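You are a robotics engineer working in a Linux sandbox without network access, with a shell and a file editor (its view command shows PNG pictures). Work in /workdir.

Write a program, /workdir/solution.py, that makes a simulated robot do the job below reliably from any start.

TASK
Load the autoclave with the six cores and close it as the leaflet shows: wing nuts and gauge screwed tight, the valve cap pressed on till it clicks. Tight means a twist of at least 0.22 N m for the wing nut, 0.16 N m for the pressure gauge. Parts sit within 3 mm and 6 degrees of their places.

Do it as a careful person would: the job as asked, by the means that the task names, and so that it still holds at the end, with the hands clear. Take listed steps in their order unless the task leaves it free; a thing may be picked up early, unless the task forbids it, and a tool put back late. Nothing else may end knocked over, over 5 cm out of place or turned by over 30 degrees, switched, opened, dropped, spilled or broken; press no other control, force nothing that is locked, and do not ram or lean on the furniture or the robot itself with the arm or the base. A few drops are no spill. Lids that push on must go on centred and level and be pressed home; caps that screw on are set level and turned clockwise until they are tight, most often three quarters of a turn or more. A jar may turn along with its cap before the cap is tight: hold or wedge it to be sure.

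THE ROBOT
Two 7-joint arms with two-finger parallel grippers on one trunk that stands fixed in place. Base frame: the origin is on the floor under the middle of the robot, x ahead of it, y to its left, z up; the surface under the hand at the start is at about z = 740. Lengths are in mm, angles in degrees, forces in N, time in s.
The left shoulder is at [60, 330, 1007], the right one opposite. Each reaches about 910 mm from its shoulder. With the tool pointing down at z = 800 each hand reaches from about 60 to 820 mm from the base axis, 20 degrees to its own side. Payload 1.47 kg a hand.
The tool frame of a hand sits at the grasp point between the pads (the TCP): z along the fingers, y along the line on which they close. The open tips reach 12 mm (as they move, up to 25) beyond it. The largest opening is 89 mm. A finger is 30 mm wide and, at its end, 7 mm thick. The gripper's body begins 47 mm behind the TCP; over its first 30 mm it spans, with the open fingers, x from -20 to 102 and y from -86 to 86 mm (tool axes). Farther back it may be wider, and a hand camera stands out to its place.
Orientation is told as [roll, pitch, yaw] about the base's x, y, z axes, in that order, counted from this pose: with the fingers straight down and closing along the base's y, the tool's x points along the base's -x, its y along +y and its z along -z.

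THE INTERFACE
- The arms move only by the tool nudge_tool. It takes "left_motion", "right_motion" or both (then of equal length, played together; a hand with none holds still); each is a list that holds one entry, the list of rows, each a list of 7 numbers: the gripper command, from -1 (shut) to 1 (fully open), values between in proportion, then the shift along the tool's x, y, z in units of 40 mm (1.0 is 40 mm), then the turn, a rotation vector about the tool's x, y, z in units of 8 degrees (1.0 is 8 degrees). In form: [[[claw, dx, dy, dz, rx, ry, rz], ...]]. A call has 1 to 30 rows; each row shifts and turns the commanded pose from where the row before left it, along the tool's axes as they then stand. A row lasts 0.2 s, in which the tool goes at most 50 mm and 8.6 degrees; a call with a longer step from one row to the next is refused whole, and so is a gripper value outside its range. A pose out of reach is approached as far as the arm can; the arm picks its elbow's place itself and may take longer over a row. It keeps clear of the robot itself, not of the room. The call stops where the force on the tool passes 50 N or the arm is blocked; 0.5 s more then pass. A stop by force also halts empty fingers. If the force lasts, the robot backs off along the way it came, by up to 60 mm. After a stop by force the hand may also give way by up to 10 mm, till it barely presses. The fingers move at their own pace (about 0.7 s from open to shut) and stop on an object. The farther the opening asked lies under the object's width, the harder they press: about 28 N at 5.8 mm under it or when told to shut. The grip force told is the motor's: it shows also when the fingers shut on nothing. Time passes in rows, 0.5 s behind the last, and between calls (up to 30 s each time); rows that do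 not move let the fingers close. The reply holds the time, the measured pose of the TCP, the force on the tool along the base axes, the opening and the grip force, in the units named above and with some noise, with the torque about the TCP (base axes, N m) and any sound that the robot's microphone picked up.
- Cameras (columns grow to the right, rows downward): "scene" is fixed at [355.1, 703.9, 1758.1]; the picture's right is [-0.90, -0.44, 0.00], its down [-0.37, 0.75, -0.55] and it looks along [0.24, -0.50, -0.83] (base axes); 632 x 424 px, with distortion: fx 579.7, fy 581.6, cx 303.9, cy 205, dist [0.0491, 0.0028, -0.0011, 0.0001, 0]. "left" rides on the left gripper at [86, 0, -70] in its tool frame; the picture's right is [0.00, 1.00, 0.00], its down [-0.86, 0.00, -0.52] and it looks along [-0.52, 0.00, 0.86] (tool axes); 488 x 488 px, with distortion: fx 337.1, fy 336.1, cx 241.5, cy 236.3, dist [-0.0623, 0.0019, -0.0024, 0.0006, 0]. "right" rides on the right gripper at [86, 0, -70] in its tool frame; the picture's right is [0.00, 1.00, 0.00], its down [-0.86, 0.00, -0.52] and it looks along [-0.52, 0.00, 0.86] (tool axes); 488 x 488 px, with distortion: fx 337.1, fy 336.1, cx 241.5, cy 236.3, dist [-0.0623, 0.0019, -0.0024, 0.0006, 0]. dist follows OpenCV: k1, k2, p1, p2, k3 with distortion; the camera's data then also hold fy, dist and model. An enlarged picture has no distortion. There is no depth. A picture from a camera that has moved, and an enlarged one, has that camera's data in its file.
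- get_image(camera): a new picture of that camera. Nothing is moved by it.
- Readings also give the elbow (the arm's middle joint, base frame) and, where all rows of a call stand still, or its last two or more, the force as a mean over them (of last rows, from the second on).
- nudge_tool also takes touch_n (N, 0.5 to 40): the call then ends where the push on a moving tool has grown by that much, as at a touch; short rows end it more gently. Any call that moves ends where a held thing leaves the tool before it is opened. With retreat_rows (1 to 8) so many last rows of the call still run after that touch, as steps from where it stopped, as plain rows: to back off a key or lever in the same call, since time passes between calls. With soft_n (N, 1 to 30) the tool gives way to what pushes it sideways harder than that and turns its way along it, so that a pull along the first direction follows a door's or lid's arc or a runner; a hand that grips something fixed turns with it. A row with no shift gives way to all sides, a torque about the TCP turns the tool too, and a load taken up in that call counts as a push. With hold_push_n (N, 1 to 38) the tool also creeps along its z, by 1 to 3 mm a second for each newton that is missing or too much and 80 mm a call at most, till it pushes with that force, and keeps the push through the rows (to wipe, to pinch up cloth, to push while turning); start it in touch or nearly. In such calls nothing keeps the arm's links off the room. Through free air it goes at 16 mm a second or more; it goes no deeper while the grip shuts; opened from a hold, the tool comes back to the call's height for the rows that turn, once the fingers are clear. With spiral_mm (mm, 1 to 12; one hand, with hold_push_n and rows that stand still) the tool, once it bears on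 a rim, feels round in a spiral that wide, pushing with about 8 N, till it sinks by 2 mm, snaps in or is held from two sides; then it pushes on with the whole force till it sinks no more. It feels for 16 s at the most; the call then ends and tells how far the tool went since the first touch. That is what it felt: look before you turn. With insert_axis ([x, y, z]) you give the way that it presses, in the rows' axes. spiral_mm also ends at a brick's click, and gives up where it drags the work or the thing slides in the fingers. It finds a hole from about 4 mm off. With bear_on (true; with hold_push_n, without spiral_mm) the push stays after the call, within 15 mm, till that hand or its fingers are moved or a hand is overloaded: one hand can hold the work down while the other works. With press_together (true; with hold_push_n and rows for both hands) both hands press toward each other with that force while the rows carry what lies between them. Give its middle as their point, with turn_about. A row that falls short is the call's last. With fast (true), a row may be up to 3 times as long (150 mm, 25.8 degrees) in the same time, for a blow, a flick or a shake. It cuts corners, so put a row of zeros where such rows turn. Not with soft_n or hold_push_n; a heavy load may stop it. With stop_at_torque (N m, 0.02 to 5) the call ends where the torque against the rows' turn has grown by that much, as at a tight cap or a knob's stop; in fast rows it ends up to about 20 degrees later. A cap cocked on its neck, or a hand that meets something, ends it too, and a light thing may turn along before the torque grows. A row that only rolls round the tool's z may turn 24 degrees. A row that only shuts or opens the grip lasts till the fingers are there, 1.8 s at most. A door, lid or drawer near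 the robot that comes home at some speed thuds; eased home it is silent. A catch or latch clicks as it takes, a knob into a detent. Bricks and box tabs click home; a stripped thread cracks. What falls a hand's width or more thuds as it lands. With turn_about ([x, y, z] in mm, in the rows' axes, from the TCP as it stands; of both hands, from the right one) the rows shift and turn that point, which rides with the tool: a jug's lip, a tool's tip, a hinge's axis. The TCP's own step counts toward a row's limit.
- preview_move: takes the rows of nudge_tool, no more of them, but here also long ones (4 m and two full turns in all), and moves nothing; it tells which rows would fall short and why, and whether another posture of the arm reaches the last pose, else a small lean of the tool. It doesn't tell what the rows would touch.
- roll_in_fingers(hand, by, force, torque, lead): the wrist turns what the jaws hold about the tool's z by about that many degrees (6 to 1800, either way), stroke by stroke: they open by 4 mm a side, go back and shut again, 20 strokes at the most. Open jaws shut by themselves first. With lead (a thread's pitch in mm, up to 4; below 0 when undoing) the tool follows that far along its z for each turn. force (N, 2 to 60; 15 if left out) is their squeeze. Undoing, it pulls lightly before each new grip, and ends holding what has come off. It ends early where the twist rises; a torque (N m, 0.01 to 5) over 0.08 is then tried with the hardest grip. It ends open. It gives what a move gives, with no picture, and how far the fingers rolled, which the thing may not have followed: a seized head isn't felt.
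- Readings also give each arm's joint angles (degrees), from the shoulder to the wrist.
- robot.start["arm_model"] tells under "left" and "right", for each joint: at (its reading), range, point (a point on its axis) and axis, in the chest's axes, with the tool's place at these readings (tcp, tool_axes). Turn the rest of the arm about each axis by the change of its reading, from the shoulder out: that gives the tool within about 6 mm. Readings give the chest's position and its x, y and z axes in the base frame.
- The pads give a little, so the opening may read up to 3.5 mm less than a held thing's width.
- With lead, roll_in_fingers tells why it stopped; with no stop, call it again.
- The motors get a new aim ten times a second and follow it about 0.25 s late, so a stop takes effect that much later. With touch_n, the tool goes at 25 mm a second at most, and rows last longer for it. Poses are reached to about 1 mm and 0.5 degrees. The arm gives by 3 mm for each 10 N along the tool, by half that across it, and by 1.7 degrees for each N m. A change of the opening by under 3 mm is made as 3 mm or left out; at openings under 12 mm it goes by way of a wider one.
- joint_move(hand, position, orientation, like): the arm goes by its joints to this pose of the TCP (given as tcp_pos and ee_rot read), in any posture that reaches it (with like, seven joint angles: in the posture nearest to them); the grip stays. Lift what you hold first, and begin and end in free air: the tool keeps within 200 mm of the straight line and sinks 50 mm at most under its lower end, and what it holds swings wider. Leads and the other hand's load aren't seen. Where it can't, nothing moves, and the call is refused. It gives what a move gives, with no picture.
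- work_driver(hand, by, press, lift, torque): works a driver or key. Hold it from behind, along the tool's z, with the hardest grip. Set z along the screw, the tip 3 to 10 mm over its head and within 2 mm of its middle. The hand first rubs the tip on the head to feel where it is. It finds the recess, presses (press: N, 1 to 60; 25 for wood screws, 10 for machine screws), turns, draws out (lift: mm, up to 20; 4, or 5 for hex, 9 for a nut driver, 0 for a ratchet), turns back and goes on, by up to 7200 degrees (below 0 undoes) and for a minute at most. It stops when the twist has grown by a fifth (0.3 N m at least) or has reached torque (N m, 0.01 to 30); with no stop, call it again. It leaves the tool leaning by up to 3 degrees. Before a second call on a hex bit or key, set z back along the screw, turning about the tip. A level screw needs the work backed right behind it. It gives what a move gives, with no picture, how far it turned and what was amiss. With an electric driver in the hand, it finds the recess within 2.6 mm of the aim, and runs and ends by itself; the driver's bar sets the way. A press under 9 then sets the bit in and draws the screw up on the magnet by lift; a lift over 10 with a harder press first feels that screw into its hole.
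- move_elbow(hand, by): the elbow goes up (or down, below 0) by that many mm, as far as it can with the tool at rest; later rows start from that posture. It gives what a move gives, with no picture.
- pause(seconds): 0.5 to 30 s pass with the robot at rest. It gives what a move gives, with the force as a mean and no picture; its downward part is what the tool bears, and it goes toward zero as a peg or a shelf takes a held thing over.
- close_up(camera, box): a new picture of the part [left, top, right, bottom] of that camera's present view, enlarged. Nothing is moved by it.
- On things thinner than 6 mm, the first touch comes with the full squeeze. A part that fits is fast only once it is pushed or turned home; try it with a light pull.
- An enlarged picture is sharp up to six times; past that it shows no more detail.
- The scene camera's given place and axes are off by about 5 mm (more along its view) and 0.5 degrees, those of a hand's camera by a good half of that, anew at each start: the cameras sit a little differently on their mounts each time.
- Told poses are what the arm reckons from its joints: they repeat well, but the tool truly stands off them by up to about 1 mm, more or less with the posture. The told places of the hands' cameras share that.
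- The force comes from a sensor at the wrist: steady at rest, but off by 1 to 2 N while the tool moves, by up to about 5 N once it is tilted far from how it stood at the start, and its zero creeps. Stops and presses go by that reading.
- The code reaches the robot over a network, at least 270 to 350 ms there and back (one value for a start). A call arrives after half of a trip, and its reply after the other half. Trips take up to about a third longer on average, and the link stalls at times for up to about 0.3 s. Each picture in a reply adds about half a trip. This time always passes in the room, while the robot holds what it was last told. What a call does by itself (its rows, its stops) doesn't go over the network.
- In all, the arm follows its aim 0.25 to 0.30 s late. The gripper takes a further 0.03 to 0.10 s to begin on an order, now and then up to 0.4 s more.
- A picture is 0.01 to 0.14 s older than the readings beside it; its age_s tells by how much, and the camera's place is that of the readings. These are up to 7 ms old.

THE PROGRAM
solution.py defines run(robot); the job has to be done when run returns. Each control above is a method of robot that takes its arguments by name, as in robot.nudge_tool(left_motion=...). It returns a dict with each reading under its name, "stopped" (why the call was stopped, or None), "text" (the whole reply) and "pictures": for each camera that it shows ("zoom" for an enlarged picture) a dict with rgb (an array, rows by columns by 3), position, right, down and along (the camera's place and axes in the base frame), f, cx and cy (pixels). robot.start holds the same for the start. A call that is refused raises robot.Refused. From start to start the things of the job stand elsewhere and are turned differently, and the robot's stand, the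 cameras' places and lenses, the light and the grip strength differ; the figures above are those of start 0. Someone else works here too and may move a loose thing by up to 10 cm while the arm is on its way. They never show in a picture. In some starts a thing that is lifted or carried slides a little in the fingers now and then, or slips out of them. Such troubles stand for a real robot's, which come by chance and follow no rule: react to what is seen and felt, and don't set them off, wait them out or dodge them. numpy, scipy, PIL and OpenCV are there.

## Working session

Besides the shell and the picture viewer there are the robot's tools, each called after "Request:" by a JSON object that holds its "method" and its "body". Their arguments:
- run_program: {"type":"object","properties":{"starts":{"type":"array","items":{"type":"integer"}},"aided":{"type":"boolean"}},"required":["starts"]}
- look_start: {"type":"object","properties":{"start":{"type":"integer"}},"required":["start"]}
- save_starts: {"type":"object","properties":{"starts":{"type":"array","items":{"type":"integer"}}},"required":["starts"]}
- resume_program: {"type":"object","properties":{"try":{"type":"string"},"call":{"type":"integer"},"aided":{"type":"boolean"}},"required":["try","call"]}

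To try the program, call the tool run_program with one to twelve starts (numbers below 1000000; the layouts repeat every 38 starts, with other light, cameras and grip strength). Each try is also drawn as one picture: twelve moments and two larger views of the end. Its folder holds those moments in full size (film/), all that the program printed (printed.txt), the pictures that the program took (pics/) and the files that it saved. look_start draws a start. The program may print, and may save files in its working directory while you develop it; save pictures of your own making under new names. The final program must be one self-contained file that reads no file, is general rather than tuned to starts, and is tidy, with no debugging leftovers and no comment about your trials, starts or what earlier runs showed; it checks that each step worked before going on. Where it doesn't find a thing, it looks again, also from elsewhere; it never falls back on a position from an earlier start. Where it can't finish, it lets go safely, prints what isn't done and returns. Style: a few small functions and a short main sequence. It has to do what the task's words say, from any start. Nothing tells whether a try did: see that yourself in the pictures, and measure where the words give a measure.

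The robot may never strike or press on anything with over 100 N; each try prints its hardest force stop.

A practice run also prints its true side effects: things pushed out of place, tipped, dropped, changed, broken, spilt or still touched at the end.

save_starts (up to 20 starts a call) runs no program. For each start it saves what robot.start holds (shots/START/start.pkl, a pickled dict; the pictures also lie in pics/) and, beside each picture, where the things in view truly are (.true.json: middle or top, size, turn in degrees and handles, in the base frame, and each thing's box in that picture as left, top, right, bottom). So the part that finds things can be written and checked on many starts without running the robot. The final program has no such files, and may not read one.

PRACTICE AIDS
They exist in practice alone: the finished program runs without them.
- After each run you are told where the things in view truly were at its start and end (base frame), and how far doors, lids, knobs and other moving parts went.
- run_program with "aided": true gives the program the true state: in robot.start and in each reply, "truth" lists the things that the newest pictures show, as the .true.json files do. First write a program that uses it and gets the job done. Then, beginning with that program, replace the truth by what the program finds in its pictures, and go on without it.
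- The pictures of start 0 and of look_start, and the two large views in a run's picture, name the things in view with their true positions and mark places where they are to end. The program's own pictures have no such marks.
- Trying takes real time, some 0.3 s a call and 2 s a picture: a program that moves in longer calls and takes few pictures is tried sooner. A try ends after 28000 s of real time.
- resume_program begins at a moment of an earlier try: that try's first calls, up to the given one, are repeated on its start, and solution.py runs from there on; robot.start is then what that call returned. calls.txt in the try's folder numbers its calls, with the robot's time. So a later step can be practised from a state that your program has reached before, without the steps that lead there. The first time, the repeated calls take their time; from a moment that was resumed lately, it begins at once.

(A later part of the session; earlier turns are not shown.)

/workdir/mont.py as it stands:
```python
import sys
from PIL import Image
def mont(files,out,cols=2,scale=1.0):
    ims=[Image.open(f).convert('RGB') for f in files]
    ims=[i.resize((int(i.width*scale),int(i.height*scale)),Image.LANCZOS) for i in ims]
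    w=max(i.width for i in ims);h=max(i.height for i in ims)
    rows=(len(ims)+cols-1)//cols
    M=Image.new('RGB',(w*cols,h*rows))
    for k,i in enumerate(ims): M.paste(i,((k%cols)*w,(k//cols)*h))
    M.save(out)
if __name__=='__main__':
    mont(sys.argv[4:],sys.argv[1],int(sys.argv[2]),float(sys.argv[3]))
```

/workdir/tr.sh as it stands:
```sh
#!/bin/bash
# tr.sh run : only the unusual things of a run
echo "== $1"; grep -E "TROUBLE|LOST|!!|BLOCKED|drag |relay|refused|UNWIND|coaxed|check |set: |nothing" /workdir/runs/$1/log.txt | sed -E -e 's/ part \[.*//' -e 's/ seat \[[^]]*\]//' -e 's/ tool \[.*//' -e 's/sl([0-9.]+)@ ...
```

Request:
{"method": "run_program", "body": {"starts": [78,81,83,84,86,90,91,92,93,94,95,123]}}

```text
start 78: the program ran to its end; ended at 3132 s after 1386 calls; force stops 0; side effects: none; picture: runs/059_start78/film.png
truly, at the start (base frame, mm): lower carrier middle [596.0, 152.0, 779.0], turned -146.0 degrees; core shelf middle [356.0, 168.0, 754.0], turned 64.0 degrees; concrete core middle [462.0, 391.0, 752.0], turned 59.0 degrees; concrete core middle [473.0, 214.0, 752.0], turned 146.0 degrees; concrete core middle [383.0, -19.0, 752.0], turned 167.0 degrees; concrete core middle [378.0, 406.0, 752.0], turned 138.0 degrees; concrete core middle [444.0, 499.0, 752.0], turned 161.0 degrees; concrete core middle [387.0, 340.0, 752.0], turned 52.0 degrees; red seal middle [588.0, 337.0, 744.0], turned 45.0 degrees; autoclave lid middle [720.0, -217.0, 760.0], turned -86.0 degrees; thick washer middle [349.0, -211.0, 757.0], turned -88.0 degrees; thick washer middle [351.0, -261.0, 757.0], turned -88.0 degrees; thick washer middle [352.0, -311.0, 757.0], turned -88.0 degrees; thick washer middle [354.0,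 -361.0, 757.0], turned -88.0 degrees; wing nut middle [464.0, -118.0, 748.0], turned 138.0 degrees; wing nut middle [560.0, -250.0, 748.0], turned -58.0 degrees
truly, at the end (base frame, mm): lower carrier middle [498.0, 10.0, 799.0], turned -90.0 degrees; core shelf middle [499.0, 10.0, 808.0], turned 29.0 degrees; concrete core middle [526.0, 10.0, 776.0], turned -48.0 degrees; concrete core middle [485.0, 35.0, 810.0], turned -13.0 degrees; concrete core middle [484.0, -15.0, 810.0], turned 18.0 degrees; concrete core middle [526.0, 10.0, 810.0], turned 9.0 degrees; concrete core middle [483.0, 34.0, 776.0], turned 165.0 degrees; concrete core middle [484.0, -14.0, 776.0], turned -174.0 degrees; red seal middle [498.0, 11.0, 844.0], turned -64.0 degrees; autoclave lid middle [498.0, 10.0, 868.0], turned -90.0 degrees; thick washer middle [545.0, -37.0, 856.0], turned -156.0 degrees; thick washer middle [544.0, 57.0, 856.0], turned -127.0 degrees; thick washer middle [452.0, -37.0, 856.0], turned 66.0 degrees; thick washer middle [451.0, 57.0, 856.0], turned 38.0 degrees; wing nut middle [545.0, 57.0, 870.0], turned -146.0 degrees; wing nut middle [545.0, -37.0, 870.0], turned -154.0 degrees
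The autoclave is loaded and closed.

start 81: the program ran to its end; ended at 3532 s after 1627 calls; force stops 0; side effects: none; picture: runs/059_start81/film.png
truly, at the start (base frame, mm): lower carrier middle [642.0, 22.0, 779.0], turned -82.0 degrees; core shelf middle [412.0, 106.0, 754.0], turned 8.0 degrees; concrete core middle [358.0, 221.0, 752.0], turned 43.0 degrees; concrete core middle [609.0, 196.0, 752.0], turned 106.0 degrees; concrete core middle [300.0, -37.0, 752.0], turned -55.0 degrees; concrete core middle [307.0, 61.0, 752.0], turned -38.0 degrees; concrete core middle [452.0, 355.0, 752.0], turned 21.0 degrees; concrete core middle [557.0, 135.0, 752.0], turned -129.0 degrees; red seal middle [636.0, 346.0, 744.0], turned 72.0 degrees; autoclave lid middle [556.0, -285.0, 760.0], turned -147.0 degrees; thick washer middle [336.0, -215.0, 757.0], turned -101.0 degrees; thick washer middle [327.0, -265.0, 757.0], turned -101.0 degrees; thick washer middle [318.0, -314.0, 757.0], turned -101.0 degrees; thick washer middle [308.0, -363.0, 757.0], turned -101.0 degrees; wing nut middle [296.0, -130.0, 748.0], turned 92.0 degrees; wing nut middle [678.0, -335.0, 748.0], turned 82.0 degrees
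truly, at the end (base frame, mm): lower carrier middle [499.0, -92.0, 799.0], turned -90.0 degrees; core shelf middle [499.0, -92.0, 808.0], turned 150.0 degrees; concrete core middle [486.0, -116.0, 776.0], turned -166.0 degrees; concrete core middle [528.0, -92.0, 776.0], turned -103.0 degrees; concrete core middle [486.0, -115.0, 810.0], turned 165.0 degrees; concrete core middle [486.0, -67.0, 810.0], turned -123.0 degrees; concrete core middle [528.0, -92.0, 810.0], turned 169.0 degrees; concrete core middle [486.0, -68.0, 776.0], turned -40.0 degrees; red seal middle [498.0, -90.0, 844.0], turned -24.0 degrees; autoclave lid middle [498.0, -90.0, 868.0], turned -90.0 degrees; thick washer middle [451.0, -44.0, 856.0], turned -86.0 degrees; thick washer middle [451.0, -138.0, 856.0], turned 99.0 degrees; thick washer middle [544.0, -43.0, 856.0], turned 97.0 degrees; thick washer middle [545.0, -136.0, 856.0], turned 168.0 degrees; wing nut middle [451.0, -43.0, 869.0], turned 140.0 degrees; wing nut middle [545.0, -43.0, 869.0], turned 173.0 degrees
The autoclave is loaded and closed.

start 83: the program ran to its end; ended at 3097 s after 1386 calls; force stops 0; side effects: none; picture: runs/059_start83/film.png
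truly, at the start (base frame, mm): lower carrier middle [615.0, 101.0, 779.0], turned 125.0 degrees; core shelf middle [415.0, 121.0, 754.0], turned 0.0 degrees; concrete core middle [357.0, 328.0, 752.0], turned 113.0 degrees; concrete core middle [366.0, -27.0, 752.0], turned -26.0 degrees; concrete core middle [724.0, -22.0, 752.0], turned -98.0 degrees; concrete core middle [511.0, 209.0, 752.0], turned -94.0 degrees; concrete core middle [737.0, 140.0, 752.0], turned 23.0 degrees; concrete core middle [578.0, 248.0, 752.0], turned 90.0 degrees; red seal middle [694.0, 325.0, 744.0], turned -94.0 degrees; autoclave lid middle [596.0, -253.0, 760.0], turned -12.0 degrees; thick washer middle [358.0, -189.0, 757.0], turned -88.0 degrees; thick washer middle [360.0, -239.0, 757.0], turned -88.0 degrees; thick washer middle [362.0, -289.0, 757.0], turned -88.0 degrees; thick washer middle [364.0, -339.0, 757.0], turned -88.0 degrees; wing nut middle [434.0, -64.0, 748.0], turned -107.0 degrees; wing nut middle [629.0, -502.0, 748.0], turned -177.0 degrees
truly, at the end (base frame, mm): lower carrier middle [548.0, -39.0, 799.0], turned 30.0 degrees; core shelf middle [549.0, -39.0, 808.0], turned -89.0 degrees; concrete core middle [577.0, -38.0, 810.0], turned 3.0 degrees; concrete core middle [535.0, -62.0, 776.0], turned -173.0 degrees; concrete core middle [535.0, -64.0, 810.0], turned -141.0 degrees; concrete core middle [534.0, -14.0, 776.0], turned -10.0 degrees; concrete core middle [576.0, -39.0, 776.0], turned -9.0 degrees; concrete core middle [534.0, -14.0, 810.0], turned -8.0 degrees; red seal middle [548.0, -41.0, 844.0], turned -135.0 degrees; autoclave lid middle [547.0, -40.0, 868.0], turned -90.0 degrees; thick washer middle [595.0, -86.0, 856.0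], turned -161.0 degrees; thick washer middle [501.0, 7.0, 856.0], turned -86.0 degrees; thick washer middle [594.0, 7.0, 856.0], turned -148.0 degrees; thick washer middle [502.0, -87.0, 856.0], turned -158.0 degrees; wing nut middle [595.0, -87.0, 869.0], turned 75.0 degrees; wing nut middle [595.0, 7.0, 869.0], turned -120.0 degrees
The autoclave is loaded and closed.

start 84: the program ran to its end; ended at 4219 s after 1925 calls; force stops 0; side effects: none; picture: runs/059_start84/film.png
truly, at the start (base frame, mm): lower carrier middle [585.0, 128.0, 779.0], turned 3.0 degrees; core shelf middle [386.0, 127.0, 754.0], turned 115.0 degrees; concrete core middle [347.0, 234.0, 752.0], turned 177.0 degrees; concrete core middle [472.0, 252.0, 752.0], turned -65.0 degrees; concrete core middle [401.0, 302.0, 752.0], turned -17.0 degrees; concrete core middle [413.0, 386.0, 752.0], turned -114.0 degrees; concrete core middle [687.0, 124.0, 752.0], turned 30.0 degrees; concrete core middle [335.0, 314.0, 752.0], turned -166.0 degrees; red seal middle [649.0, 374.0, 744.0], turned -89.0 degrees; autoclave lid middle [525.0, -246.0, 760.0], turned -175.0 degrees; thick washer middle [337.0, -191.0, 757.0], turned -94.0 degrees; thick washer middle [333.0, -241.0, 757.0], turned -94.0 degrees; thick washer middle [329.0, -291.0, 757.0], turned -94.0 degrees; thick washer middle [326.0, -341.0, 757.0], turned -94.0 degrees; wing nut middle [392.0, -26.0, 748.0], turned -8.0 degrees; wing nut middle [685.0, -232.0, 748.0], turned 52.0 degrees
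truly, at the end (base frame, mm): lower carrier middle [500.0, -39.0, 799.0], turned 150.0 degrees; core shelf middle [499.0, -39.0, 808.0], turned 30.0 degrees; concrete core middle [484.0, -63.0, 776.0], turned -176.0 degrees; concrete core middle [486.0, -15.0, 810.0], turned -164.0 degrees; concrete core middle [486.0, -64.0, 810.0], turned 129.0 degrees; concrete core middle [485.0, -15.0, 776.0], turned -99.0 degrees; concrete core middle [528.0, -38.0, 776.0], turned 97.0 degrees; concrete core middle [528.0, -39.0, 810.0], turned 92.0 degrees; red seal middle [497.0, -40.0, 844.0], turned -132.0 degrees; autoclave lid middle [498.0, -40.0, 868.0], turned 0.0 degrees; thick washer middle [451.0, -87.0, 856.0], turned 43.0 degrees; thick washer middle [451.0, 7.0, 856.0], turned 9.0 degrees; thick washer middle [544.0, 7.0, 856.0], turned -81.0 degrees; thick washer middle [545.0, -86.0, 856.0], turned 165.0 degrees; wing nut middle [545.0, -87.0, 869.0], turned -28.0 degrees; wing nut middle [545.0, 7.0, 869.0], turned 42.0 degrees
Not done: valve cap (the valve cap has not met its seat).

start 86: the program ran to its end; ended at 3304 s after 1429 calls; force stops 0; side effects: none; picture: runs/059_start86/film.png
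truly, at the start (base frame, mm): lower carrier middle [617.0, 144.0, 779.0], turned -80.0 degrees; core shelf middle [391.0, 71.0, 754.0], turned 27.0 degrees; concrete core middle [715.0, 109.0, 752.0], turned -154.0 degrees; concrete core middle [334.0, 321.0, 752.0], turned -122.0 degrees; concrete core middle [615.0, 280.0, 752.0], turned 122.0 degrees; concrete core middle [681.0, 288.0, 752.0], turned -122.0 degrees; concrete core middle [721.0, 182.0, 752.0], turned -179.0 degrees; concrete core middle [496.0, 319.0, 752.0], turned -82.0 degrees; red seal middle [398.0, 216.0, 744.0], turned -81.0 degrees; autoclave lid middle [583.0, -249.0, 760.0], turned 179.0 degrees; thick washer middle [369.0, -249.0, 757.0], turned -69.0 degrees; thick washer middle [386.0, -296.0, 757.0], turned -69.0 degrees; thick washer middle [404.0, -343.0, 757.0], turned -69.0 degrees; thick washer middle [421.0, -390.0, 757.0], turned -69.0 degrees; wing nut middle [416.0, -463.0, 748.0], turned 164.0 degrees; wing nut middle [489.0, -413.0, 748.0], turned -84.0 degrees
truly, at the end (base frame, mm): lower carrier middle [549.0, -41.0, 799.0], turned -91.0 degrees; core shelf middle [549.0, -41.0, 808.0], turned 33.0 degrees; concrete core middle [535.0, -64.0, 776.0], turned 62.0 degrees; concrete core middle [536.0, -16.0, 776.0], turned 115.0 degrees; concrete core middle [536.0, -66.0, 810.0], turned -24.0 degrees; concrete core middle [577.0, -39.0, 810.0], turned -147.0 degrees; concrete core middle [578.0, -42.0, 776.0], turned 152.0 degrees; concrete core middle [533.0, -17.0, 810.0], turned 11.0 degrees; red seal middle [547.0, -41.0, 844.0], turned 15.0 degrees; autoclave lid middle [548.0, -40.0, 868.0], turned -90.0 degrees; thick washer middle [501.0, 6.0, 856.0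], turned 45.0 degrees; thick washer middle [595.0, -87.0, 856.0], turned -111.0 degrees; thick washer middle [502.0, -88.0, 856.0], turned -141.0 degrees; thick washer middle [594.0, 7.0, 856.0], turned -48.0 degrees; wing nut middle [501.0, 7.0, 870.0], turned 158.0 degrees; wing nut middle [595.0, 7.0, 870.0], turned 176.0 degrees
The autoclave is loaded and closed.

start 90: the program ran to its end; ended at 3036 s after 1351 calls; force stops 0; side effects: none; picture: runs/059_start90/film.png
truly, at the start (base frame, mm): lower carrier middle [697.0, 87.0, 779.0], turned 179.0 degrees; core shelf middle [517.0, 230.0, 754.0], turned 115.0 degrees; concrete core middle [473.0, 128.0, 752.0], turned 179.0 degrees; concrete core middle [484.0, 40.0, 752.0], turned -148.0 degrees; concrete core middle [601.0, 60.0, 752.0], turned -142.0 degrees; concrete core middle [421.0, 106.0, 752.0], turned 61.0 degrees; concrete core middle [439.0, -26.0, 752.0], turned -81.0 degrees; concrete core middle [734.0, 379.0, 752.0], turned 167.0 degrees; red seal middle [676.0, 237.0, 744.0], turned -167.0 degrees; autoclave lid middle [796.0, -282.0, 760.0], turned -101.0 degrees; thick washer middle [480.0, -312.0, 757.0], turned -99.0 degrees; thick washer middle [472.0, -361.0, 757.0], turned -99.0 degrees; thick washer middle [465.0, -411.0, 757.0], turned -99.0 degrees; thick washer middle [457.0, -460.0, 757.0], turned -99.0 degrees; wing nut middle [377.0, -180.0, 748.0], turned 7.0 degrees; wing nut middle [427.0, -406.0, 748.0], turned -70.0 degrees
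truly, at the end (base frame, mm): lower carrier middle [598.0, -90.0, 799.0], turned -90.0 degrees; core shelf middle [599.0, -90.0, 808.0], turned 150.0 degrees; concrete core middle [627.0, -90.0, 776.0], turned 144.0 degrees; concrete core middle [585.0, -65.0, 810.0], turned 130.0 degrees; concrete core middle [584.0, -65.0, 776.0], turned -132.0 degrees; concrete core middle [583.0, -114.0, 776.0], turned 105.0 degrees; concrete core middle [626.0, -89.0, 810.0], turned -106.0 degrees; red seal middle [598.0, -89.0, 844.0], turned 82.0 degrees; autoclave lid middle [598.0, -90.0, 868.0], turned -90.0 degrees; thick washer middle [644.0, -137.0, 856.0], turned -8.0 degrees; thick washer middle [552.0, -137.0, 856.0], turned -138.0 degrees; thick washer middle [644.0, -43.0, 856.0], turned 24.0 degrees; thick washer middle [552.0, -44.0, 856.0], turned -16.0 degrees; wing nut middle [551.0, -43.0, 870.0], turned -158.0 degrees; wing nut middle [551.0, -137.0, 870.0], turned -54.0 degrees; wing nut middle [645.0, -43.0, 870.0], turned 71.0 degrees
The autoclave is loaded and closed.

start 91: the program ran to its end; ended at 3254 s after 1471 calls; force stops 0; side effects: none; picture: runs/059_start91/film.png
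truly, at the start (base frame, mm): lower carrier middle [704.0, 220.0, 779.0], turned -173.0 degrees; core shelf middle [517.0, 212.0, 754.0], turned -72.0 degrees; concrete core middle [654.0, 521.0, 752.0], turned -19.0 degrees; concrete core middle [464.0, 318.0, 752.0], turned -76.0 degrees; concrete core middle [583.0, 454.0, 752.0], turned -153.0 degrees; concrete core middle [539.0, 310.0, 752.0], turned -114.0 degrees; concrete core middle [501.0, 78.0, 752.0], turned 159.0 degrees; concrete core middle [526.0, 377.0, 752.0], turned 177.0 degrees; red seal middle [799.0, 386.0, 744.0], turned -83.0 degrees; autoclave lid middle [767.0, -170.0, 760.0], turned -54.0 degrees; thick washer middle [492.0, -104.0, 757.0], turned -85.0 degrees; thick washer middle [496.0, -154.0, 757.0], turned -85.0 degrees; thick washer middle [501.0, -203.0, 757.0], turned -85.0 degrees; thick washer middle [505.0, -253.0, 757.0], turned -85.0 degrees; wing nut middle [429.0, -167.0, 748.0], turned 179.0 degrees; wing nut middle [430.0, -6.0, 748.0], turned 14.0 degrees
truly, at the end (base frame, mm): lower carrier middle [649.0, 61.0, 799.0], turned 30.0 degrees; core shelf middle [649.0, 61.0, 808.0], turned 149.0 degrees; concrete core middle [635.0, 86.0, 776.0], turned 63.0 degrees; concrete core middle [677.0, 60.0, 810.0], turned 177.0 degrees; concrete core middle [678.0, 61.0, 776.0], turned 97.0 degrees; concrete core middle [634.0, 37.0, 810.0], turned 22.0 degrees; concrete core middle [635.0, 38.0, 776.0], turned 172.0 degrees; concrete core middle [635.0, 86.0, 810.0], turned 91.0 degrees; red seal middle [648.0, 60.0, 844.0], turned -44.0 degrees; autoclave lid middle [647.0, 60.0, 868.0], turned -90.0 degrees; thick washer middle [600.0, 106.0, 856.0], turned -178.0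 degrees; thick washer middle [695.0, 13.0, 856.0], turned 153.0 degrees; thick washer middle [602.0, 13.0, 856.0], turned 107.0 degrees; thick washer middle [695.0, 107.0, 856.0], turned -136.0 degrees; wing nut middle [695.0, 107.0, 870.0], turned 20.0 degrees; wing nut middle [695.0, 13.0, 870.0], turned 157.0 degrees
The autoclave is loaded and closed.

start 92: the program ran to its end; ended at 3534 s after 1557 calls; force stops 0; side effects: none; picture: runs/059_start92/film.png
truly, at the start (base frame, mm): lower carrier middle [787.0, 174.0, 779.0], turned -9.0 degrees; core shelf middle [575.0, 271.0, 754.0], turned 69.0 degrees; concrete core middle [545.0, 370.0, 752.0], turned 4.0 degrees; concrete core middle [612.0, 492.0, 752.0], turned 2.0 degrees; concrete core middle [450.0, 72.0, 752.0], turned -106.0 degrees; concrete core middle [485.0, 169.0, 752.0], turned -44.0 degrees; concrete core middle [740.0, 282.0, 752.0], turned 123.0 degrees; concrete core middle [611.0, 420.0, 752.0], turned -165.0 degrees; red seal middle [761.0, 433.0, 744.0], turned -76.0 degrees; autoclave lid middle [766.0, -105.0, 760.0], turned 26.0 degrees; thick washer middle [578.0, -72.0, 757.0], turned -100.0 degrees; thick washer middle [570.0, -121.0, 757.0], turned -100.0 degrees; thick washer middle [561.0, -170.0, 757.0], turned -100.0 degrees; thick washer middle [553.0, -220.0, 757.0], turned -100.0 degrees; wing nut middle [592.0, -308.0, 748.0], turned 93.0 degrees; wing nut middle [453.0, -336.0, 748.0], turned -98.0 degrees
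truly, at the end (base frame, mm): lower carrier middle [648.0, 59.0, 799.0], turned 30.0 degrees; core shelf middle [649.0, 59.0, 808.0], turned 150.0 degrees; concrete core middle [634.0, 35.0, 810.0], turned 36.0 degrees; concrete core middle [634.0, 84.0, 810.0], turned -78.0 degrees; concrete core middle [635.0, 82.0, 776.0], turned -102.0 degrees; concrete core middle [677.0, 59.0, 776.0], turned -87.0 degrees; concrete core middle [676.0, 58.0, 810.0], turned 94.0 degrees; concrete core middle [633.0, 34.0, 776.0], turned -17.0 degrees; red seal middle [647.0, 59.0, 844.0], turned -22.0 degrees; autoclave lid middle [648.0, 60.0, 868.0], turned -90.0 degrees; thick washer middle [694.0, 107.0, 856.0], turned 31.0 degrees; thick washer middle [602.0, 13.0, 856.0], turned -62.0 degrees; thick washer middle [600.0, 106.0, 856.0], turned 168.0 degrees; thick washer middle [695.0, 13.0, 856.0], turned 146.0 degrees; wing nut middle [601.0, 13.0, 870.0], turned -76.0 degrees; wing nut middle [695.0, 13.0, 870.0], turned 4.0 degrees
The autoclave is loaded and closed.

start 93: the program ran to its end; ended at 3919 s after 1713 calls; force stops 0; side effects: none; picture: runs/059_start93/film.png
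truly, at the start (base frame, mm): lower carrier middle [743.0, 12.0, 779.0], turned 0.0 degrees; core shelf middle [372.0, -52.0, 754.0], turned -45.0 degrees; concrete core middle [614.0, 487.0, 752.0], turned -127.0 degrees; concrete core middle [362.0, 340.0, 752.0], turned 166.0 degrees; concrete core middle [631.0, 161.0, 752.0], turned -150.0 degrees; concrete core middle [411.0, 489.0, 752.0], turned 97.0 degrees; concrete core middle [416.0, 160.0, 752.0], turned -145.0 degrees; concrete core middle [546.0, 458.0, 752.0], turned -94.0 degrees; red seal middle [516.0, 247.0, 744.0], turned 97.0 degrees; autoclave lid middle [641.0, -181.0, 760.0], turned 81.0 degrees; thick washer middle [395.0, -165.0, 757.0], turned -90.0 degrees; thick washer middle [395.0, -215.0, 757.0], turned -90.0 degrees; thick washer middle [395.0, -265.0, 757.0], turned -90.0 degrees; thick washer middle [395.0, -315.0, 757.0], turned -90.0 degrees; wing nut middle [492.0, -409.0, 748.0], turned -148.0 degrees; wing nut middle [708.0, -413.0, 748.0], turned -143.0 degrees
truly, at the end (base frame, mm): lower carrier middle [548.0, 12.0, 799.0], turned -91.0 degrees; core shelf middle [548.0, 12.0, 808.0], turned 151.0 degrees; concrete core middle [535.0, 37.0, 776.0], turned -120.0 degrees; concrete core middle [576.0, 11.0, 776.0], turned 65.0 degrees; concrete core middle [535.0, -13.0, 810.0], turned 47.0 degrees; concrete core middle [534.0, -13.0, 776.0], turned 129.0 degrees; concrete core middle [534.0, 36.0, 810.0], turned 133.0 degrees; concrete core middle [577.0, 12.0, 810.0], turned -122.0 degrees; red seal middle [548.0, 10.0, 844.0], turned -15.0 degrees; autoclave lid middle [547.0, 10.0, 868.0], turned -90.0 degrees; thick washer middle [594.0, 57.0, 856.0], turned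 -153.0 degrees; thick washer middle [502.0, -37.0, 856.0], turned 92.0 degrees; thick washer middle [594.0, -37.0, 856.0], turned -116.0 degrees; thick washer middle [501.0, 57.0, 856.0], turned 8.0 degrees; wing nut middle [595.0, 57.0, 870.0], turned 53.0 degrees; wing nut middle [595.0, -37.0, 870.0], turned -178.0 degrees
The autoclave is loaded and closed.

start 94: the program ran to its end; ended at 3326 s after 1458 calls; force stops 0; side effects: none; picture: runs/059_start94/film.png
truly, at the start (base frame, mm): lower carrier middle [744.0, 271.0, 779.0], turned 16.0 degrees; core shelf middle [578.0, 346.0, 754.0], turned -128.0 degrees; concrete core middle [471.0, 136.0, 752.0], turned -179.0 degrees; concrete core middle [504.0, 236.0, 752.0], turned 90.0 degrees; concrete core middle [667.0, 522.0, 752.0], turned 25.0 degrees; concrete core middle [533.0, 469.0, 752.0], turned -147.0 degrees; concrete core middle [741.0, 538.0, 752.0], turned 153.0 degrees; concrete core middle [459.0, 470.0, 752.0], turned -105.0 degrees; red seal middle [750.0, 425.0, 744.0], turned -91.0 degrees; autoclave lid middle [753.0, -138.0, 760.0], turned 83.0 degrees; thick washer middle [536.0, -31.0, 757.0], turned -82.0 degrees; thick washer middle [543.0, -80.0, 757.0], turned -82.0 degrees; thick washer middle [550.0, -130.0, 757.0], turned -82.0 degrees; thick washer middle [557.0, -179.0, 757.0], turned -82.0 degrees; wing nut middle [451.0, -54.0, 748.0], turned 76.0 degrees; wing nut middle [791.0, -314.0, 748.0], turned -35.0 degrees
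truly, at the end (base frame, mm): lower carrier middle [649.0, 110.0, 799.0], turned 29.0 degrees; core shelf middle [649.0, 110.0, 808.0], turned -90.0 degrees; concrete core middle [635.0, 86.0, 810.0], turned 110.0 degrees; concrete core middle [635.0, 134.0, 776.0], turned 107.0 degrees; concrete core middle [635.0, 135.0, 810.0], turned 51.0 degrees; concrete core middle [678.0, 110.0, 810.0], turned 115.0 degrees; concrete core middle [634.0, 86.0, 776.0], turned 29.0 degrees; red seal middle [647.0, 110.0, 844.0], turned -116.0 degrees; autoclave lid middle [648.0, 110.0, 868.0], turned -90.0 degrees; thick washer middle [601.0, 63.0, 856.0], turned -45.0 degrees; thick washer middle [695.0, 157.0, 856.0], turned 0.0 degrees; thick washer middle [601.0, 157.0, 856.0], turned -124.0 degrees; thick washer middle [694.0, 64.0, 856.0], turned 103.0 degrees; wing nut middle [695.0, 157.0, 870.0], turned 114.0 degrees; wing nut middle [601.0, 63.0, 870.0], turned 153.0 degrees; wing nut middle [695.0, 63.0, 870.0], turned -71.0 degrees
The autoclave is loaded and closed.

start 95: the program ran to its end; ended at 3696 s after 1613 calls; force stops 0; side effects: none; picture: runs/059_start95/film.png
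truly, at the start (base frame, mm): lower carrier middle [521.0, 232.0, 779.0], turned -91.0 degrees; core shelf middle [524.0, 425.0, 754.0], turned -180.0 degrees; concrete core middle [621.0, 208.0, 752.0], turned 20.0 degrees; concrete core middle [670.0, 271.0, 752.0], turned 147.0 degrees; concrete core middle [511.0, -74.0, 752.0], turned -101.0 degrees; concrete core middle [647.0, 335.0, 752.0], turned -92.0 degrees; concrete core middle [457.0, 117.0, 752.0], turned -38.0 degrees; concrete core middle [575.0, 84.0, 752.0], turned -102.0 degrees; red seal middle [746.0, 406.0, 744.0], turned -174.0 degrees; autoclave lid middle [678.0, -235.0, 760.0], turned 65.0 degrees; thick washer middle [495.0, -215.0, 757.0], turned -90.0 degrees; thick washer middle [495.0, -265.0, 757.0], turned -90.0 degrees; thick washer middle [495.0, -315.0, 757.0], turned -90.0 degrees; thick washer middle [495.0, -365.0, 757.0], turned -90.0 degrees; wing nut middle [552.0, -328.0, 756.0], turned 93.0 degrees; wing nut middle [430.0, -302.0, 748.0], turned 160.0 degrees
truly, at the end (base frame, mm): lower carrier middle [649.0, -39.0, 799.0], turned 31.0 degrees; core shelf middle [649.0, -40.0, 808.0], turned 151.0 degrees; concrete core middle [678.0, -38.0, 776.0], turned -8.0 degrees; concrete core middle [635.0, -64.0, 810.0], turned -74.0 degrees; concrete core middle [635.0, -15.0, 776.0], turned 79.0 degrees; concrete core middle [677.0, -39.0, 810.0], turned 168.0 degrees; concrete core middle [634.0, -15.0, 810.0], turned -108.0 degrees; concrete core middle [636.0, -63.0, 776.0], turned -99.0 degrees; red seal middle [648.0, -41.0, 844.0], turned -56.0 degrees; autoclave lid middle [648.0, -40.0, 868.0], turned -90.0 degrees; thick washer middle [601.0, 7.0, 856.0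], turned -177.0 degrees; thick washer middle [694.0, 7.0, 856.0], turned -123.0 degrees; thick washer middle [695.0, -86.0, 856.0], turned -148.0 degrees; thick washer middle [602.0, -87.0, 856.0], turned 157.0 degrees; wing nut middle [695.0, 7.0, 869.0], turned -179.0 degrees; wing nut middle [695.0, -87.0, 869.0], turned -121.0 degrees
The autoclave is loaded and closed.

start 123: the program ran to its end; ended at 3191 s after 1422 calls; force stops 0; side effects: none; picture: runs/059_start123/film.png
truly, at the start (base frame, mm): lower carrier middle [436.0, 203.0, 779.0], turned 179.0 degrees; core shelf middle [321.0, -5.0, 754.0], turned 164.0 degrees; concrete core middle [584.0, 223.0, 752.0], turned 48.0 degrees; concrete core middle [446.0, 351.0, 752.0], turned -87.0 degrees; concrete core middle [288.0, 115.0, 752.0], turned -85.0 degrees; concrete core middle [467.0, 298.0, 752.0], turned 38.0 degrees; concrete core middle [326.0, 346.0, 752.0], turned -58.0 degrees; concrete core middle [343.0, 117.0, 752.0], turned 100.0 degrees; red seal middle [627.0, 332.0, 744.0], turned 176.0 degrees; autoclave lid middle [640.0, -187.0, 760.0], turned -72.0 degrees; thick washer middle [345.0, -165.0, 757.0], turned -90.0 degrees; thick washer middle [345.0, -215.0, 757.0], turned -90.0 degrees; thick washer middle [345.0, -265.0, 757.0], turned -90.0 degrees; thick washer middle [345.0, -315.0, 757.0], turned -90.0 degrees; wing nut middle [288.0, -267.0, 748.0], turned 47.0 degrees; wing nut middle [444.0, -293.0, 748.0], turned 98.0 degrees
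truly, at the end (base frame, mm): lower carrier middle [499.0, 10.0, 799.0], turned -90.0 degrees; core shelf middle [499.0, 10.0, 808.0], turned 29.0 degrees; concrete core middle [528.0, 10.0, 776.0], turned -161.0 degrees; concrete core middle [485.0, 35.0, 776.0], turned -70.0 degrees; concrete core middle [485.0, 34.0, 810.0], turned 13.0 degrees; concrete core middle [484.0, -15.0, 810.0], turned 58.0 degrees; concrete core middle [526.0, 9.0, 810.0], turned -175.0 degrees; concrete core middle [485.0, -15.0, 776.0], turned 137.0 degrees; red seal middle [498.0, 10.0, 844.0], turned 42.0 degrees; autoclave lid middle [497.0, 10.0, 868.0], turned -90.0 degrees; thick washer middle [545.0, -36.0, 856.0], turned 90.0 degrees; thick washer middle [451.0, 56.0, 856.0], turned -70.0 degrees; thick washer middle [545.0, 57.0, 856.0], turned -125.0 degrees; thick washer middle [452.0, -37.0, 856.0], turned 123.0 degrees; wing nut middle [451.0, -37.0, 870.0], turned 72.0 degrees; wing nut middle [451.0, 57.0, 869.0], turned 42.0 degrees
The autoclave is loaded and closed.
```

```bash
cd /workdir; grep -n " lid\|in hand" runs/059_start84/log.txt | grep -A6 -B1 " lid" | cut -c1-220 | head -40; ls runs/059_start84/*lid*
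```

```text
268: 455   in hand [0.2 -54.7 26.3 sl179.9@0 hx-179.7] -> [0.7 -53.9 26.3 sl179.5@-87 hx-179.7] 0.8
281: 478 inspect lid [ 526.64 -244.9   760.5 ] score 0.79 [526.6 -246.9 740.0 sl0.0@0 hx180.0]
285: 482 plan lid right cost 0.3 of 164 direct tool [525.4 -245.4 779.0 sl180.0@0 hx124.6] in part [0.0 0.0 39.5 sl180.0@0 hx30.0]
293: 494   in hand [-0.8 0.3 39.8 sl180.0@0 hx30.0] -> [-0.8 -0.1 39.0 sl179.6@-26 hx30.1] 0.69
305: 512   check lid [0.5 0.2 7.2 sl0.6@-127 hx-90.3] seat [0.0 0.0 8.0 sl0.0@0 hx-90.0] 0.74
316: 530   in hand [-5.3 -0.5 22.1 sl169.6@179 hx179.6] -> [-5.6 0.3 22.1 sl169.4@-172 hx179.6] 0.93
341: 567   in hand [-6.0 0.2 22.8 sl170.0@179 hx179.6] -> [-6.9 0.6 22.8 sl169.8@-174 hx179.6] 0.92
363: 606   in hand [-0.7 -0.3 20.7 sl179.7@72 hx180.0] -> [-2.9 0.0 20.7 sl179.7@84 hx180.0] 0.94
388: 645   in hand [-5.9 -0.3 22.3 sl169.8@-179 hx179.9] -> [-5.7 -0.3 22.3 sl169.9@180 hx179.9] 0.93
419: 688   in hand [-14.7 0.4 26.8 sl109.7@-0 hx-90.3] -> [-14.9 0.5 26.8 sl109.8@-0 hx-90.2] 0.91
437: 717   in hand [10.9 -0.2 30.3 sl179.9@-90 hx-90.3] -> [10.6 -0.5 30.3 sl180.0@-40 hx-90.0] 0.88
runs/059_start84/0482_look_lid.jpg
runs/059_start84/0485_hover_lid.jpg
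runs/059_start84/0494_hand_lid.jpg
runs/059_start84/0512_check0_lid.jpg
runs/059_start84/0512_check1_lid.jpg
```

```bash
cd /workdir && for s in 78 81 83 86 90 91 92 93 94 95 123; do echo "== $s"; ./tr.sh 059_start$s 130 | grep -v "UNWIND\|ELBOW" | head -14; done; grep -h "toppled" runs/059*/log.txt | awk '{print $NF}' | sort -n | tr '\n' ' '
```

```text
== 78
== 059_start78
647 plan wing nut left cost 0.0 of 41 relay 525.0 205.0 sl90
677 plan wing nut right cost 2.61 of 50 relay 525.0 205.0 sl0
  tries: 0.8 0.2
788 plan wing nut right cost 2.26 of 77 relay 525.0 205.0 sl0
  tries: -0.6 -0.6
992 refused [330.0 -480.0 1020.0 sl180.0] [-109.5 38.1 112.1 144. -39. 14.7 -2.7] it found no way there; nothing moved
994 refused [330.0 -480.0 1020.0 sl180.0] [-116.6 32. 122.8 124.9 -28. 71.9 2.2] it found no way there; nothing moved
996 refused [330.0 -480.0 1020.0 sl180.0] [-112. 18.1 114. 114.6 -19.7 94.6 2. ] it found no way there; nothing moved
998 refused [330.0 -480.0 1020.0 sl180.0] [-112.4 10. 109. 113. -18.1 102.3 5.2] it found no way there; nothing moved
1000 refused [330.0 -480.0 1020.0 sl180.0] [-114.5 11.1 109.1 114.2 -20.8 105.6 13.2] it found no way there; nothing moved
1002 refused [330.0 -480.0 1020.0 sl180.0] [-115.3 10.9 108.2 115.1 -21.6 108. 17.7] it found no way there; nothing moved
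1004 refused [330.0 -480.0 1020.0 sl180.0] [-117.9 11.1 109.6 116. -22. 109.4 21. ] it found no way there; nothing moved
1006 refused [330.0 -480.0 1020.0 sl180.0] [-118.2 11.6 109.2 116.6 -22.3 110.8 23.2] it found no way there; nothing moved
== 81
== 059_start81
  tries: 19.5 20.2 20.1 20.5 20.9 2.9
  tries: 46.2 48.7 42.9 44.3 48.2 27.1 28.0 33.1 26.6 29.2 32.7 0.1
590 BLOCKED [21.5 34.3 -3.7 96.4 2.9 49.7 5.9] left [622.9 141.7 808.5 sl179.7] clock: 1145.1 stopped in row 7 (left hand): the he
591 TROUBLE the hand's move was cut short
602 check seal [2.8 -0.8 -7.6 sl7.4] 0.39
701 TROUBLE the washer is not in the hand as it should be
712 check washer [46.3 46.5 13.8 sl18.7] 0.42
  tries: 17.1 18.0 3.0
  tries: 17.1 3.8
884 plan wing nut right cost 1.84 of 64 relay 540.0 -335.0 sl0
  tries: -1.2 1.6
1170 refused [330.0 -480.0 1020.0 sl180.0] [ -33.1 -27.3 -21.1 139.4 -153.7 -50. 107.7] it found no way there; nothing moved
1172 refused [330.0 -480.0 1020.0 sl180.0] [ -22.1 -29.5 -21.4 135.7 -135.3 -18.2 100.3] it found no way there; nothing moved
== 83
== 059_start83
667 TROUBLE the jaws have missed the wing nut
678 check wing nut [48.1 50.3 26.8 sl0.1] 0.25
687 plan wing nut right cost 2.04 of 24 relay 540.0 -500.0 sl0
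  tries: -0.0 6.1 0.8
876 inspect wing nut [ 627.32 -501.97 748. ] nothing
1241 inspect gauge [494.81 32.46 775.5 ] nothing
1244 inspect gauge [601.05 29.87 775.5 ] nothing
1249 inspect gauge [ 417.32 -719.97 775.5 ] nothing
  tries: 11.0 0.4
1380 !! heard: snap
== 86
== 059_start86
218 coaxed right [540.6 -15.8 813.8 sl171.5] clock: 420.2
223 coaxed right [541.2 -14.9 813.7 sl171.1] clock: 430.7
227 coaxed right [540.3 -16.1 813.9 sl171.1] clock: 440.4
  tries: 31.2 19.2 21.2 22.1 25.3 0.6
409 TROUBLE the jaws have missed the core
420 check core [-13.7 23.2 -51.3 sl0.0] 0.54
740 plan wing nut right cost 3.18 of 22 relay 495.0 -470.0 sl0
  tries: -1.1 -0.4
924 inspect wing nut [ 488.29 -411.78 748. ] nothing
930 plan wing nut right cost 1.8 of 42 relay 540.0 -245.0 sl0
  tries: -0.6 -0.4
1034 plan wing nut right cost 1.76 of 100 relay 555.0 -290.0 sl0
  tries: -0.3 -0.2
== 90
== 059_start90
311 TROUBLE the jaws have missed the core
322 check core [28.7 0.3 -51.8 sl0.0] 0.53
426 inspect core [483.38 38.01 752. ] nothing
  tries: 17.1 16.9 1.4
868 plan wing nut right cost 1.53 of 2 relay 525.0 -230.0 sl90
895 plan wing nut right cost 2.97 of 25 relay 525.0 -230.0 sl0
  tries: -0.3 5.3 -0.0
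1023 refused [330.0 -480.0 1020.0 sl180.0] [-56.8 13.5 42.9 124.4 -83.1 -24.4 53. ] it found no way there; nothing moved
1185 inspect gauge [ 410.42 -348.62 775.5 ] nothing
1191 inspect gauge [ 408.38 -257.99 775.5 ] nothing
1194 inspect gauge [665.92 -36.5 775.5 ] nothing
1207 inspect gauge [ 914.56 -129.84 740. ] nothing
1213 plan gauge right cost 0.98 of 147 relay 660.0 -320.0 sl0
== 91
== 059_start91
215 coaxed right [639.5 83.8 814.7 sl171.1] clock: 400.1
220 coaxed right [640.6 82.7 814.8 sl171.2] clock: 410.0
225 coaxed right [641.0 82.8 814.5 sl171.0] clock: 420.3
251 TROUBLE the jaws have missed the core
262 check core [-14.0 -22.4 -87.3 sl0.1] 0.46
  tries: 46.4 20.4 24.1 21.3 23.6 24.0 0.2
396 inspect core [499.65 78.12 752. ] nothing
837 plan wing nut right cost 1.35 of 9 relay 570.0 325.0 sl0
  tries: 0.6 -0.5
1293 plan gauge right cost 1.61 of 180 relay 570.0 250.0 sl0
  tries: 0.4 -0.3
  tries: 12.4 10.6 11.6 12.4 13.8 0.1
1462 !! heard: snap
== 92
== 059_start92
  tries: 17.1 4.0
623 check washer [-47.0 -46.2 14.5 sl0.1] 0.57
661 check washer [47.3 -47.4 13.5 sl0.2] 0.65
703 plan wing nut right cost 1.54 of 30 relay 705.0 -200.0 sl0
731 TROUBLE the wing nut has not met its seat
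742 check wing nut [46.6 50.0 26.9 sl0.1] 0.2
748 plan wing nut right cost 1.6 of 30 relay 705.0 -200.0 sl0
763 BLOCKED [ 59.9 59.4 -54.1 91.2 -2.6 42.7 48.9] right [701.5 -242.0 820.0 sl134.0] clock: 1661.0 stopped in row 1 (right hand):
764 TROUBLE the hand's move was cut short
776 check wing nut [44.8 48.0 34.5 sl0.2] 0.19
782 plan wing nut right cost 2.64 of 23 relay 570.0 220.0 sl90
812 plan wing nut left cost 4.22 of 30 relay 570.0 250.0 sl0
  tries: -1.3 -0.3
== 93
== 059_start93
229 coaxed right [541.0 33.8 813.5 sl171.1] clock: 449.0
233 coaxed right [539.9 32.3 813.4 sl171.2] clock: 458.4
238 coaxed right [539.7 32.9 813.7 sl171.4] clock: 468.8
266 BLOCKED [ 2.5 12.9 -14.2 126.3 17.2 46.4 -124.1] left [512.7 392.4 824.3 sl170.0] clock: 532.5 stopped in row 7 (left hand): t
267 TROUBLE the hand's move was cut short
278 check core [-13.2 -22.7 -85.1 sl0.1] 0.5
  tries: 17.8 0.2
  tries: 43.0 46.0 28.3 27.9 29.9 3.2
  tries: 16.5 2.9
  tries: 3.8 7.2 0.6
997 plan wing nut right cost 1.07 of 4 relay 525.0 -455.0 sl90
1026 plan wing nut right cost 1.86 of 30 relay 525.0 -455.0 sl0
1033 TROUBLE the jaws have missed the wing nut
== 94
== 059_start94
432 plan lid left cost 1.23 of 54 relay 570.0 340.0 sl0
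  tries: -0.3 -0.8
928 plan wing nut left cost 1.45 of 20 relay 480.0 -110.0 sl0
939 TROUBLE the jaws have missed the wing nut
951 check wing nut [48.2 -48.9 25.0 sl0.0] 0.4
959 plan wing nut left cost 1.53 of 18 relay 465.0 -110.0 sl0
970 TROUBLE the jaws have missed the wing nut
982 check wing nut [48.2 -48.6 25.0 sl0.2] 0.37
990 plan wing nut left cost 1.54 of 18 relay 465.0 -125.0 sl0
1001 TROUBLE the jaws have missed the wing nut
1013 check wing nut [48.7 -48.6 25.2 sl0.1] 0.32
1021 plan wing nut left cost 1.63 of 18 relay 465.0 -125.0 sl0
  tries: 0.3 1.1
== 95
== 059_start95
274 BLOCKED [ 20.4 18.7 -19.3 120.3 -21.2 37.9 88.7] left [585.3 363.9 835.8 sl160.1] clock: 535.5 stopped in row 4 (left hand): t
275 TROUBLE the hand's move was cut short
462 BLOCKED [ 6.6 47. 3.5 74.8 -3. 58.6 -87.9] left [708.6 228.0 806.8 sl179.7] clock: 974.5 stopped in row 8 (left hand): the hel
463 TROUBLE the hand's move was cut short
474 check seal [1.5 -0.2 -8.7 sl11.2] 0.41
  tries: 16.4 2.6
734 plan wing nut right cost 0.07 of 6 relay 570.0 145.0 sl90
765 plan wing nut left cost 1.86 of 42 relay 570.0 160.0 sl0
  tries: -1.9 -0.3
875 plan wing nut right cost 0.63 of 40 relay 570.0 175.0 sl90
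904 plan wing nut left cost 2.64 of 44 relay 570.0 190.0 sl0
  tries: 0.2 -0.0
1010 plan wing nut right cost 0.66 of 121 relay 585.0 -470.0 sl0
== 123
== 059_start123
156 TROUBLE no hand gets there
167 check core [28.3 0.2 -76.3 sl0.0] 0.62
219 coaxed right [487.3 35.2 814.5 sl170.8] clock: 417.7
224 coaxed right [488.6 34.2 814.1 sl171.2] clock: 427.9
228 coaxed right [488.1 34.4 814.3 sl171.2] clock: 436.8
  tries: 34.3 0.3
  tries: 18.1 5.4
  tries: 17.1 18.2 3.7
741 check wing nut [46.4 46.7 27.2 sl0.2] 0.63
947 plan wing nut right cost 0.87 of 124 relay 525.0 -470.0 sl0
  tries: 0.3 0.5
1257 plan gauge left cost 1.86 of 218 relay 525.0 220.0 sl0
  tries: 11.3 11.2 12.0 0.3
0.39 0.39 0.4 0.4 0.4 0.4 0.4 0.4 0.4 0.41 0.41 0.41 0.42 0.42 0.42 0.42 0.42 0.42 0.42 0.43 0.43 0.44 0.44 0.44 0.44 0.45 0.45 0.45 0.46 0.46 0.46 0.46 0.46 0.46 0.46 0.46 0.46 0.46 0.46 0.47 0.47 0.47 0.47 0.47 0.48 0.48 0.48 0.48 0.48 0.48 0.48 0.48 0.48 0.49 0.49 0.49 0.49 0.49 0.49 0.5 0.5 0.5 0.5 0.5 0.51 0.51 0.51 0.51 0.51 0.52 0.52 0.52 0.53 0.54 0.54 0.55 0.55 0.55 0.55 0.56 0.56 0.57 
```

```bash
cd /workdir && sed -n 281,286p runs/059_start84/log.txt | cut -c1-200; python3 mont.py v/a.png 3 0.65 runs/059_start84/*_lid.jpg; grep -h -A2 "inspect lid" runs/05[09]*/log.txt | grep -v "^--" | grep "inspect\| fit" | cut -c1-140 | sed 's/\[.*\] score/score/' | paste - - | cut -c1-170
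```

```text
 478 inspect lid [ 526.64 -244.9   760.5 ] score 0.79 [526.6 -246.9 740.0 sl0.0@0 hx180.0]
 479 ELBOW [-29.3  -3.5  51.4 141.2 -46.4  34.4  99.5] [-29.3  -3.5  51.4 141.2 -46.4  34.4  99.5] [-0.77  0.75  0.53] None
 482     level [525.4 -245.4 739.4 sl0.2@122 hx94.6] 0.72 loose [0.59, 0.4, 0.45, 0.39, 0.39, 0.55, 0.59, 0.43, 0.4, 0.41, 0.39, 0.55, 0.72, 0.42, 0.39, 0.41, 0.4, 0.72]
 482   fit [525.4 -245.4 739.4 sl0.2@122 hx94.6] 0.72
 482 plan lid right cost 0.3 of 164 direct tool [525.4 -245.4 779.0 sl180.0@0 hx124.6] in part [0.0 0.0 39.5 sl180.0@0 hx30.0]
 485   hover [525.5 -246.1 739.0 sl0.3@-43 hx94.7] 0.72
 686 inspect lid score 0.87 [808.8 -172.9 740.0 sl0.0@0 hx-160.0]	 689   fit [809.4 -171.7 739.2 sl0.1@101 hx-160.2] 0.82
 517 inspect lid score 0.87 [756.1 -246.6 740.0 sl0.0@0 hx0.0]	 520   fit [755.2 -246.9 739.1 sl0.2@154 hx2.6] 0.81
 500 inspect lid score 0.89 [735.5 -140.3 740.0 sl0.0@0 hx90.0]	 503   fit [734.6 -139.4 739.2 sl0.2@-152 hx88.3] 0.83
 487 inspect lid score 0.86 [602.9 -215.8 740.0 sl0.0@0 hx180.0]	 490   fit [603.2 -214.9 739.9 sl0.0@119 hx177.8] 0.74
 536 inspect lid score 0.83 [668.9 -240.1 740.0 sl0.0@0 hx-90.0]	 539   fit [668.7 -239.2 739.8 sl0.2@150 hx-86.7] 0.75
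 492 inspect lid score 0.87 [597.7 -253.5 740.0 sl0.0@0 hx-10.0]	 495   fit [596.9 -252.8 739.5 sl0.1@148 hx-11.8] 0.76
 450 inspect lid score 0.81 [836.1 -160.0 740.0 sl0.0@0 hx0.0]	 453   fit [836.0 -158.4 739.0 sl0.0@98 hx-4.3] 0.79
 538 inspect lid score 0.88 [712.8 -169.4 740.0 sl0.0@0 hx70.0]	 541   fit [713.3 -169.5 739.8 sl0.2@-152 hx68.7] 0.79
 566 inspect lid score 0.85 [719.7 -178.2 740.0 sl0.0@0 hx70.0]	 569   fit [719.5 -177.4 739.6 sl0.3@-127 hx67.3] 0.8
 517 inspect lid score 0.83 [751.2 -137.0 740.0 sl0.0@0 hx80.0]	 520   fit [752.4 -137.4 739.5 sl0.4@-86 hx83.3] 0.76
 547 inspect lid score 0.88 [572.0 340.0 740.0 sl0.0@0 hx-150.0]	 550   fit [570.5 339.7 740.3 sl0.1@-167 hx-150.4] 0.65
 459 inspect lid score 0.78 [678.2 -233.9 740.0 sl0.0@0 hx60.0]	 462   fit [678.1 -235.3 739.4 sl0.2@96 hx64.9] 0.71
 538 inspect lid score 0.8 [721.7 -256.4 740.0 sl0.0@0 hx20.0]	 541   fit [721.0 -256.0 739.4 sl0.2@158 hx15.9] 0.8
 489 inspect lid score 0.87 [639.6 -186.2 740.0 sl0.0@0 hx-70.0]	 492   fit [640.0 -186.7 739.8 sl0.1@-130 hx-71.7] 0.78
 452 inspect lid score 0.83 [720.0 -217.6 740.0 sl0.0@0 hx-90.0]	 455   fit [719.3 -217.3 739.6 sl0.1@126 hx-86.4] 0.81
 647 inspect lid score 0.82 [557.3 -286.9 740.0 sl0.0@0 hx-150.0]	 650   fit [556.7 -285.3 739.6 sl0.3@176 hx-146.6] 0.76
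 459 inspect lid score 0.87 [595.3 -254.0 740.0 sl0.0@0 hx-10.0]	 462   fit [595.9 -253.0 739.6 sl0.2@-48 hx-11.9] 0.74
 478 inspect lid score 0.79 [526.6 -246.9 740.0 sl0.0@0 hx180.0]	 546 inspect lid score 0.88 [582.6 -249.3 740.0 sl0.0@0 hx180.0]
 549   fit [583.1 -249.3 739.0 sl0.0@-82 hx178.8] 0.76	 503 inspect lid score 0.88 [796.4 -280.6 740.0 sl0.0@0 hx-100.0]
 506   fit [797.3 -281.0 739.2 sl0.3@-132 hx-101.5] 0.76	 549 inspect lid score 0.81 [766.6 -169.3 740.0 sl0.0@0 hx-50.0]
 552   fit [767.3 -169.3 740.0 sl0.3@99 hx-54.1] 0.76	 458 inspect lid score 0.82 [766.0 -105.0 740.0 sl0.0@0 hx30.0]
 461   fit [765.7 -104.0 739.2 sl0.4@-69 hx25.9] 0.78	 612 inspect lid score 0.88 [640.5 -182.5 740.0 sl0.0@0 hx80.0]
 615   fit [641.0 -182.5 739.3 sl0.2@-62 hx80.9] 0.8	 429 inspect lid score 0.85 [752.7 -139.2 740.0 sl0.0@0 hx80.0]
 432   fit [752.5 -139.3 740.1 sl0.1@-169 hx82.9] 0.74	 459 inspect lid score 0.89 [570.0 340.0 740.0 sl0.0@0 hx-150.0]
 462   fit [570.4 340.4 739.1 sl0.2@-52 hx-150.2] 0.81	 521 inspect lid score 0.79 [677.9 -235.0 740.0 sl0.0@0 hx60.0]
 524   fit [678.6 -234.6 739.6 sl0.2@125 hx64.8] 0.71	
```

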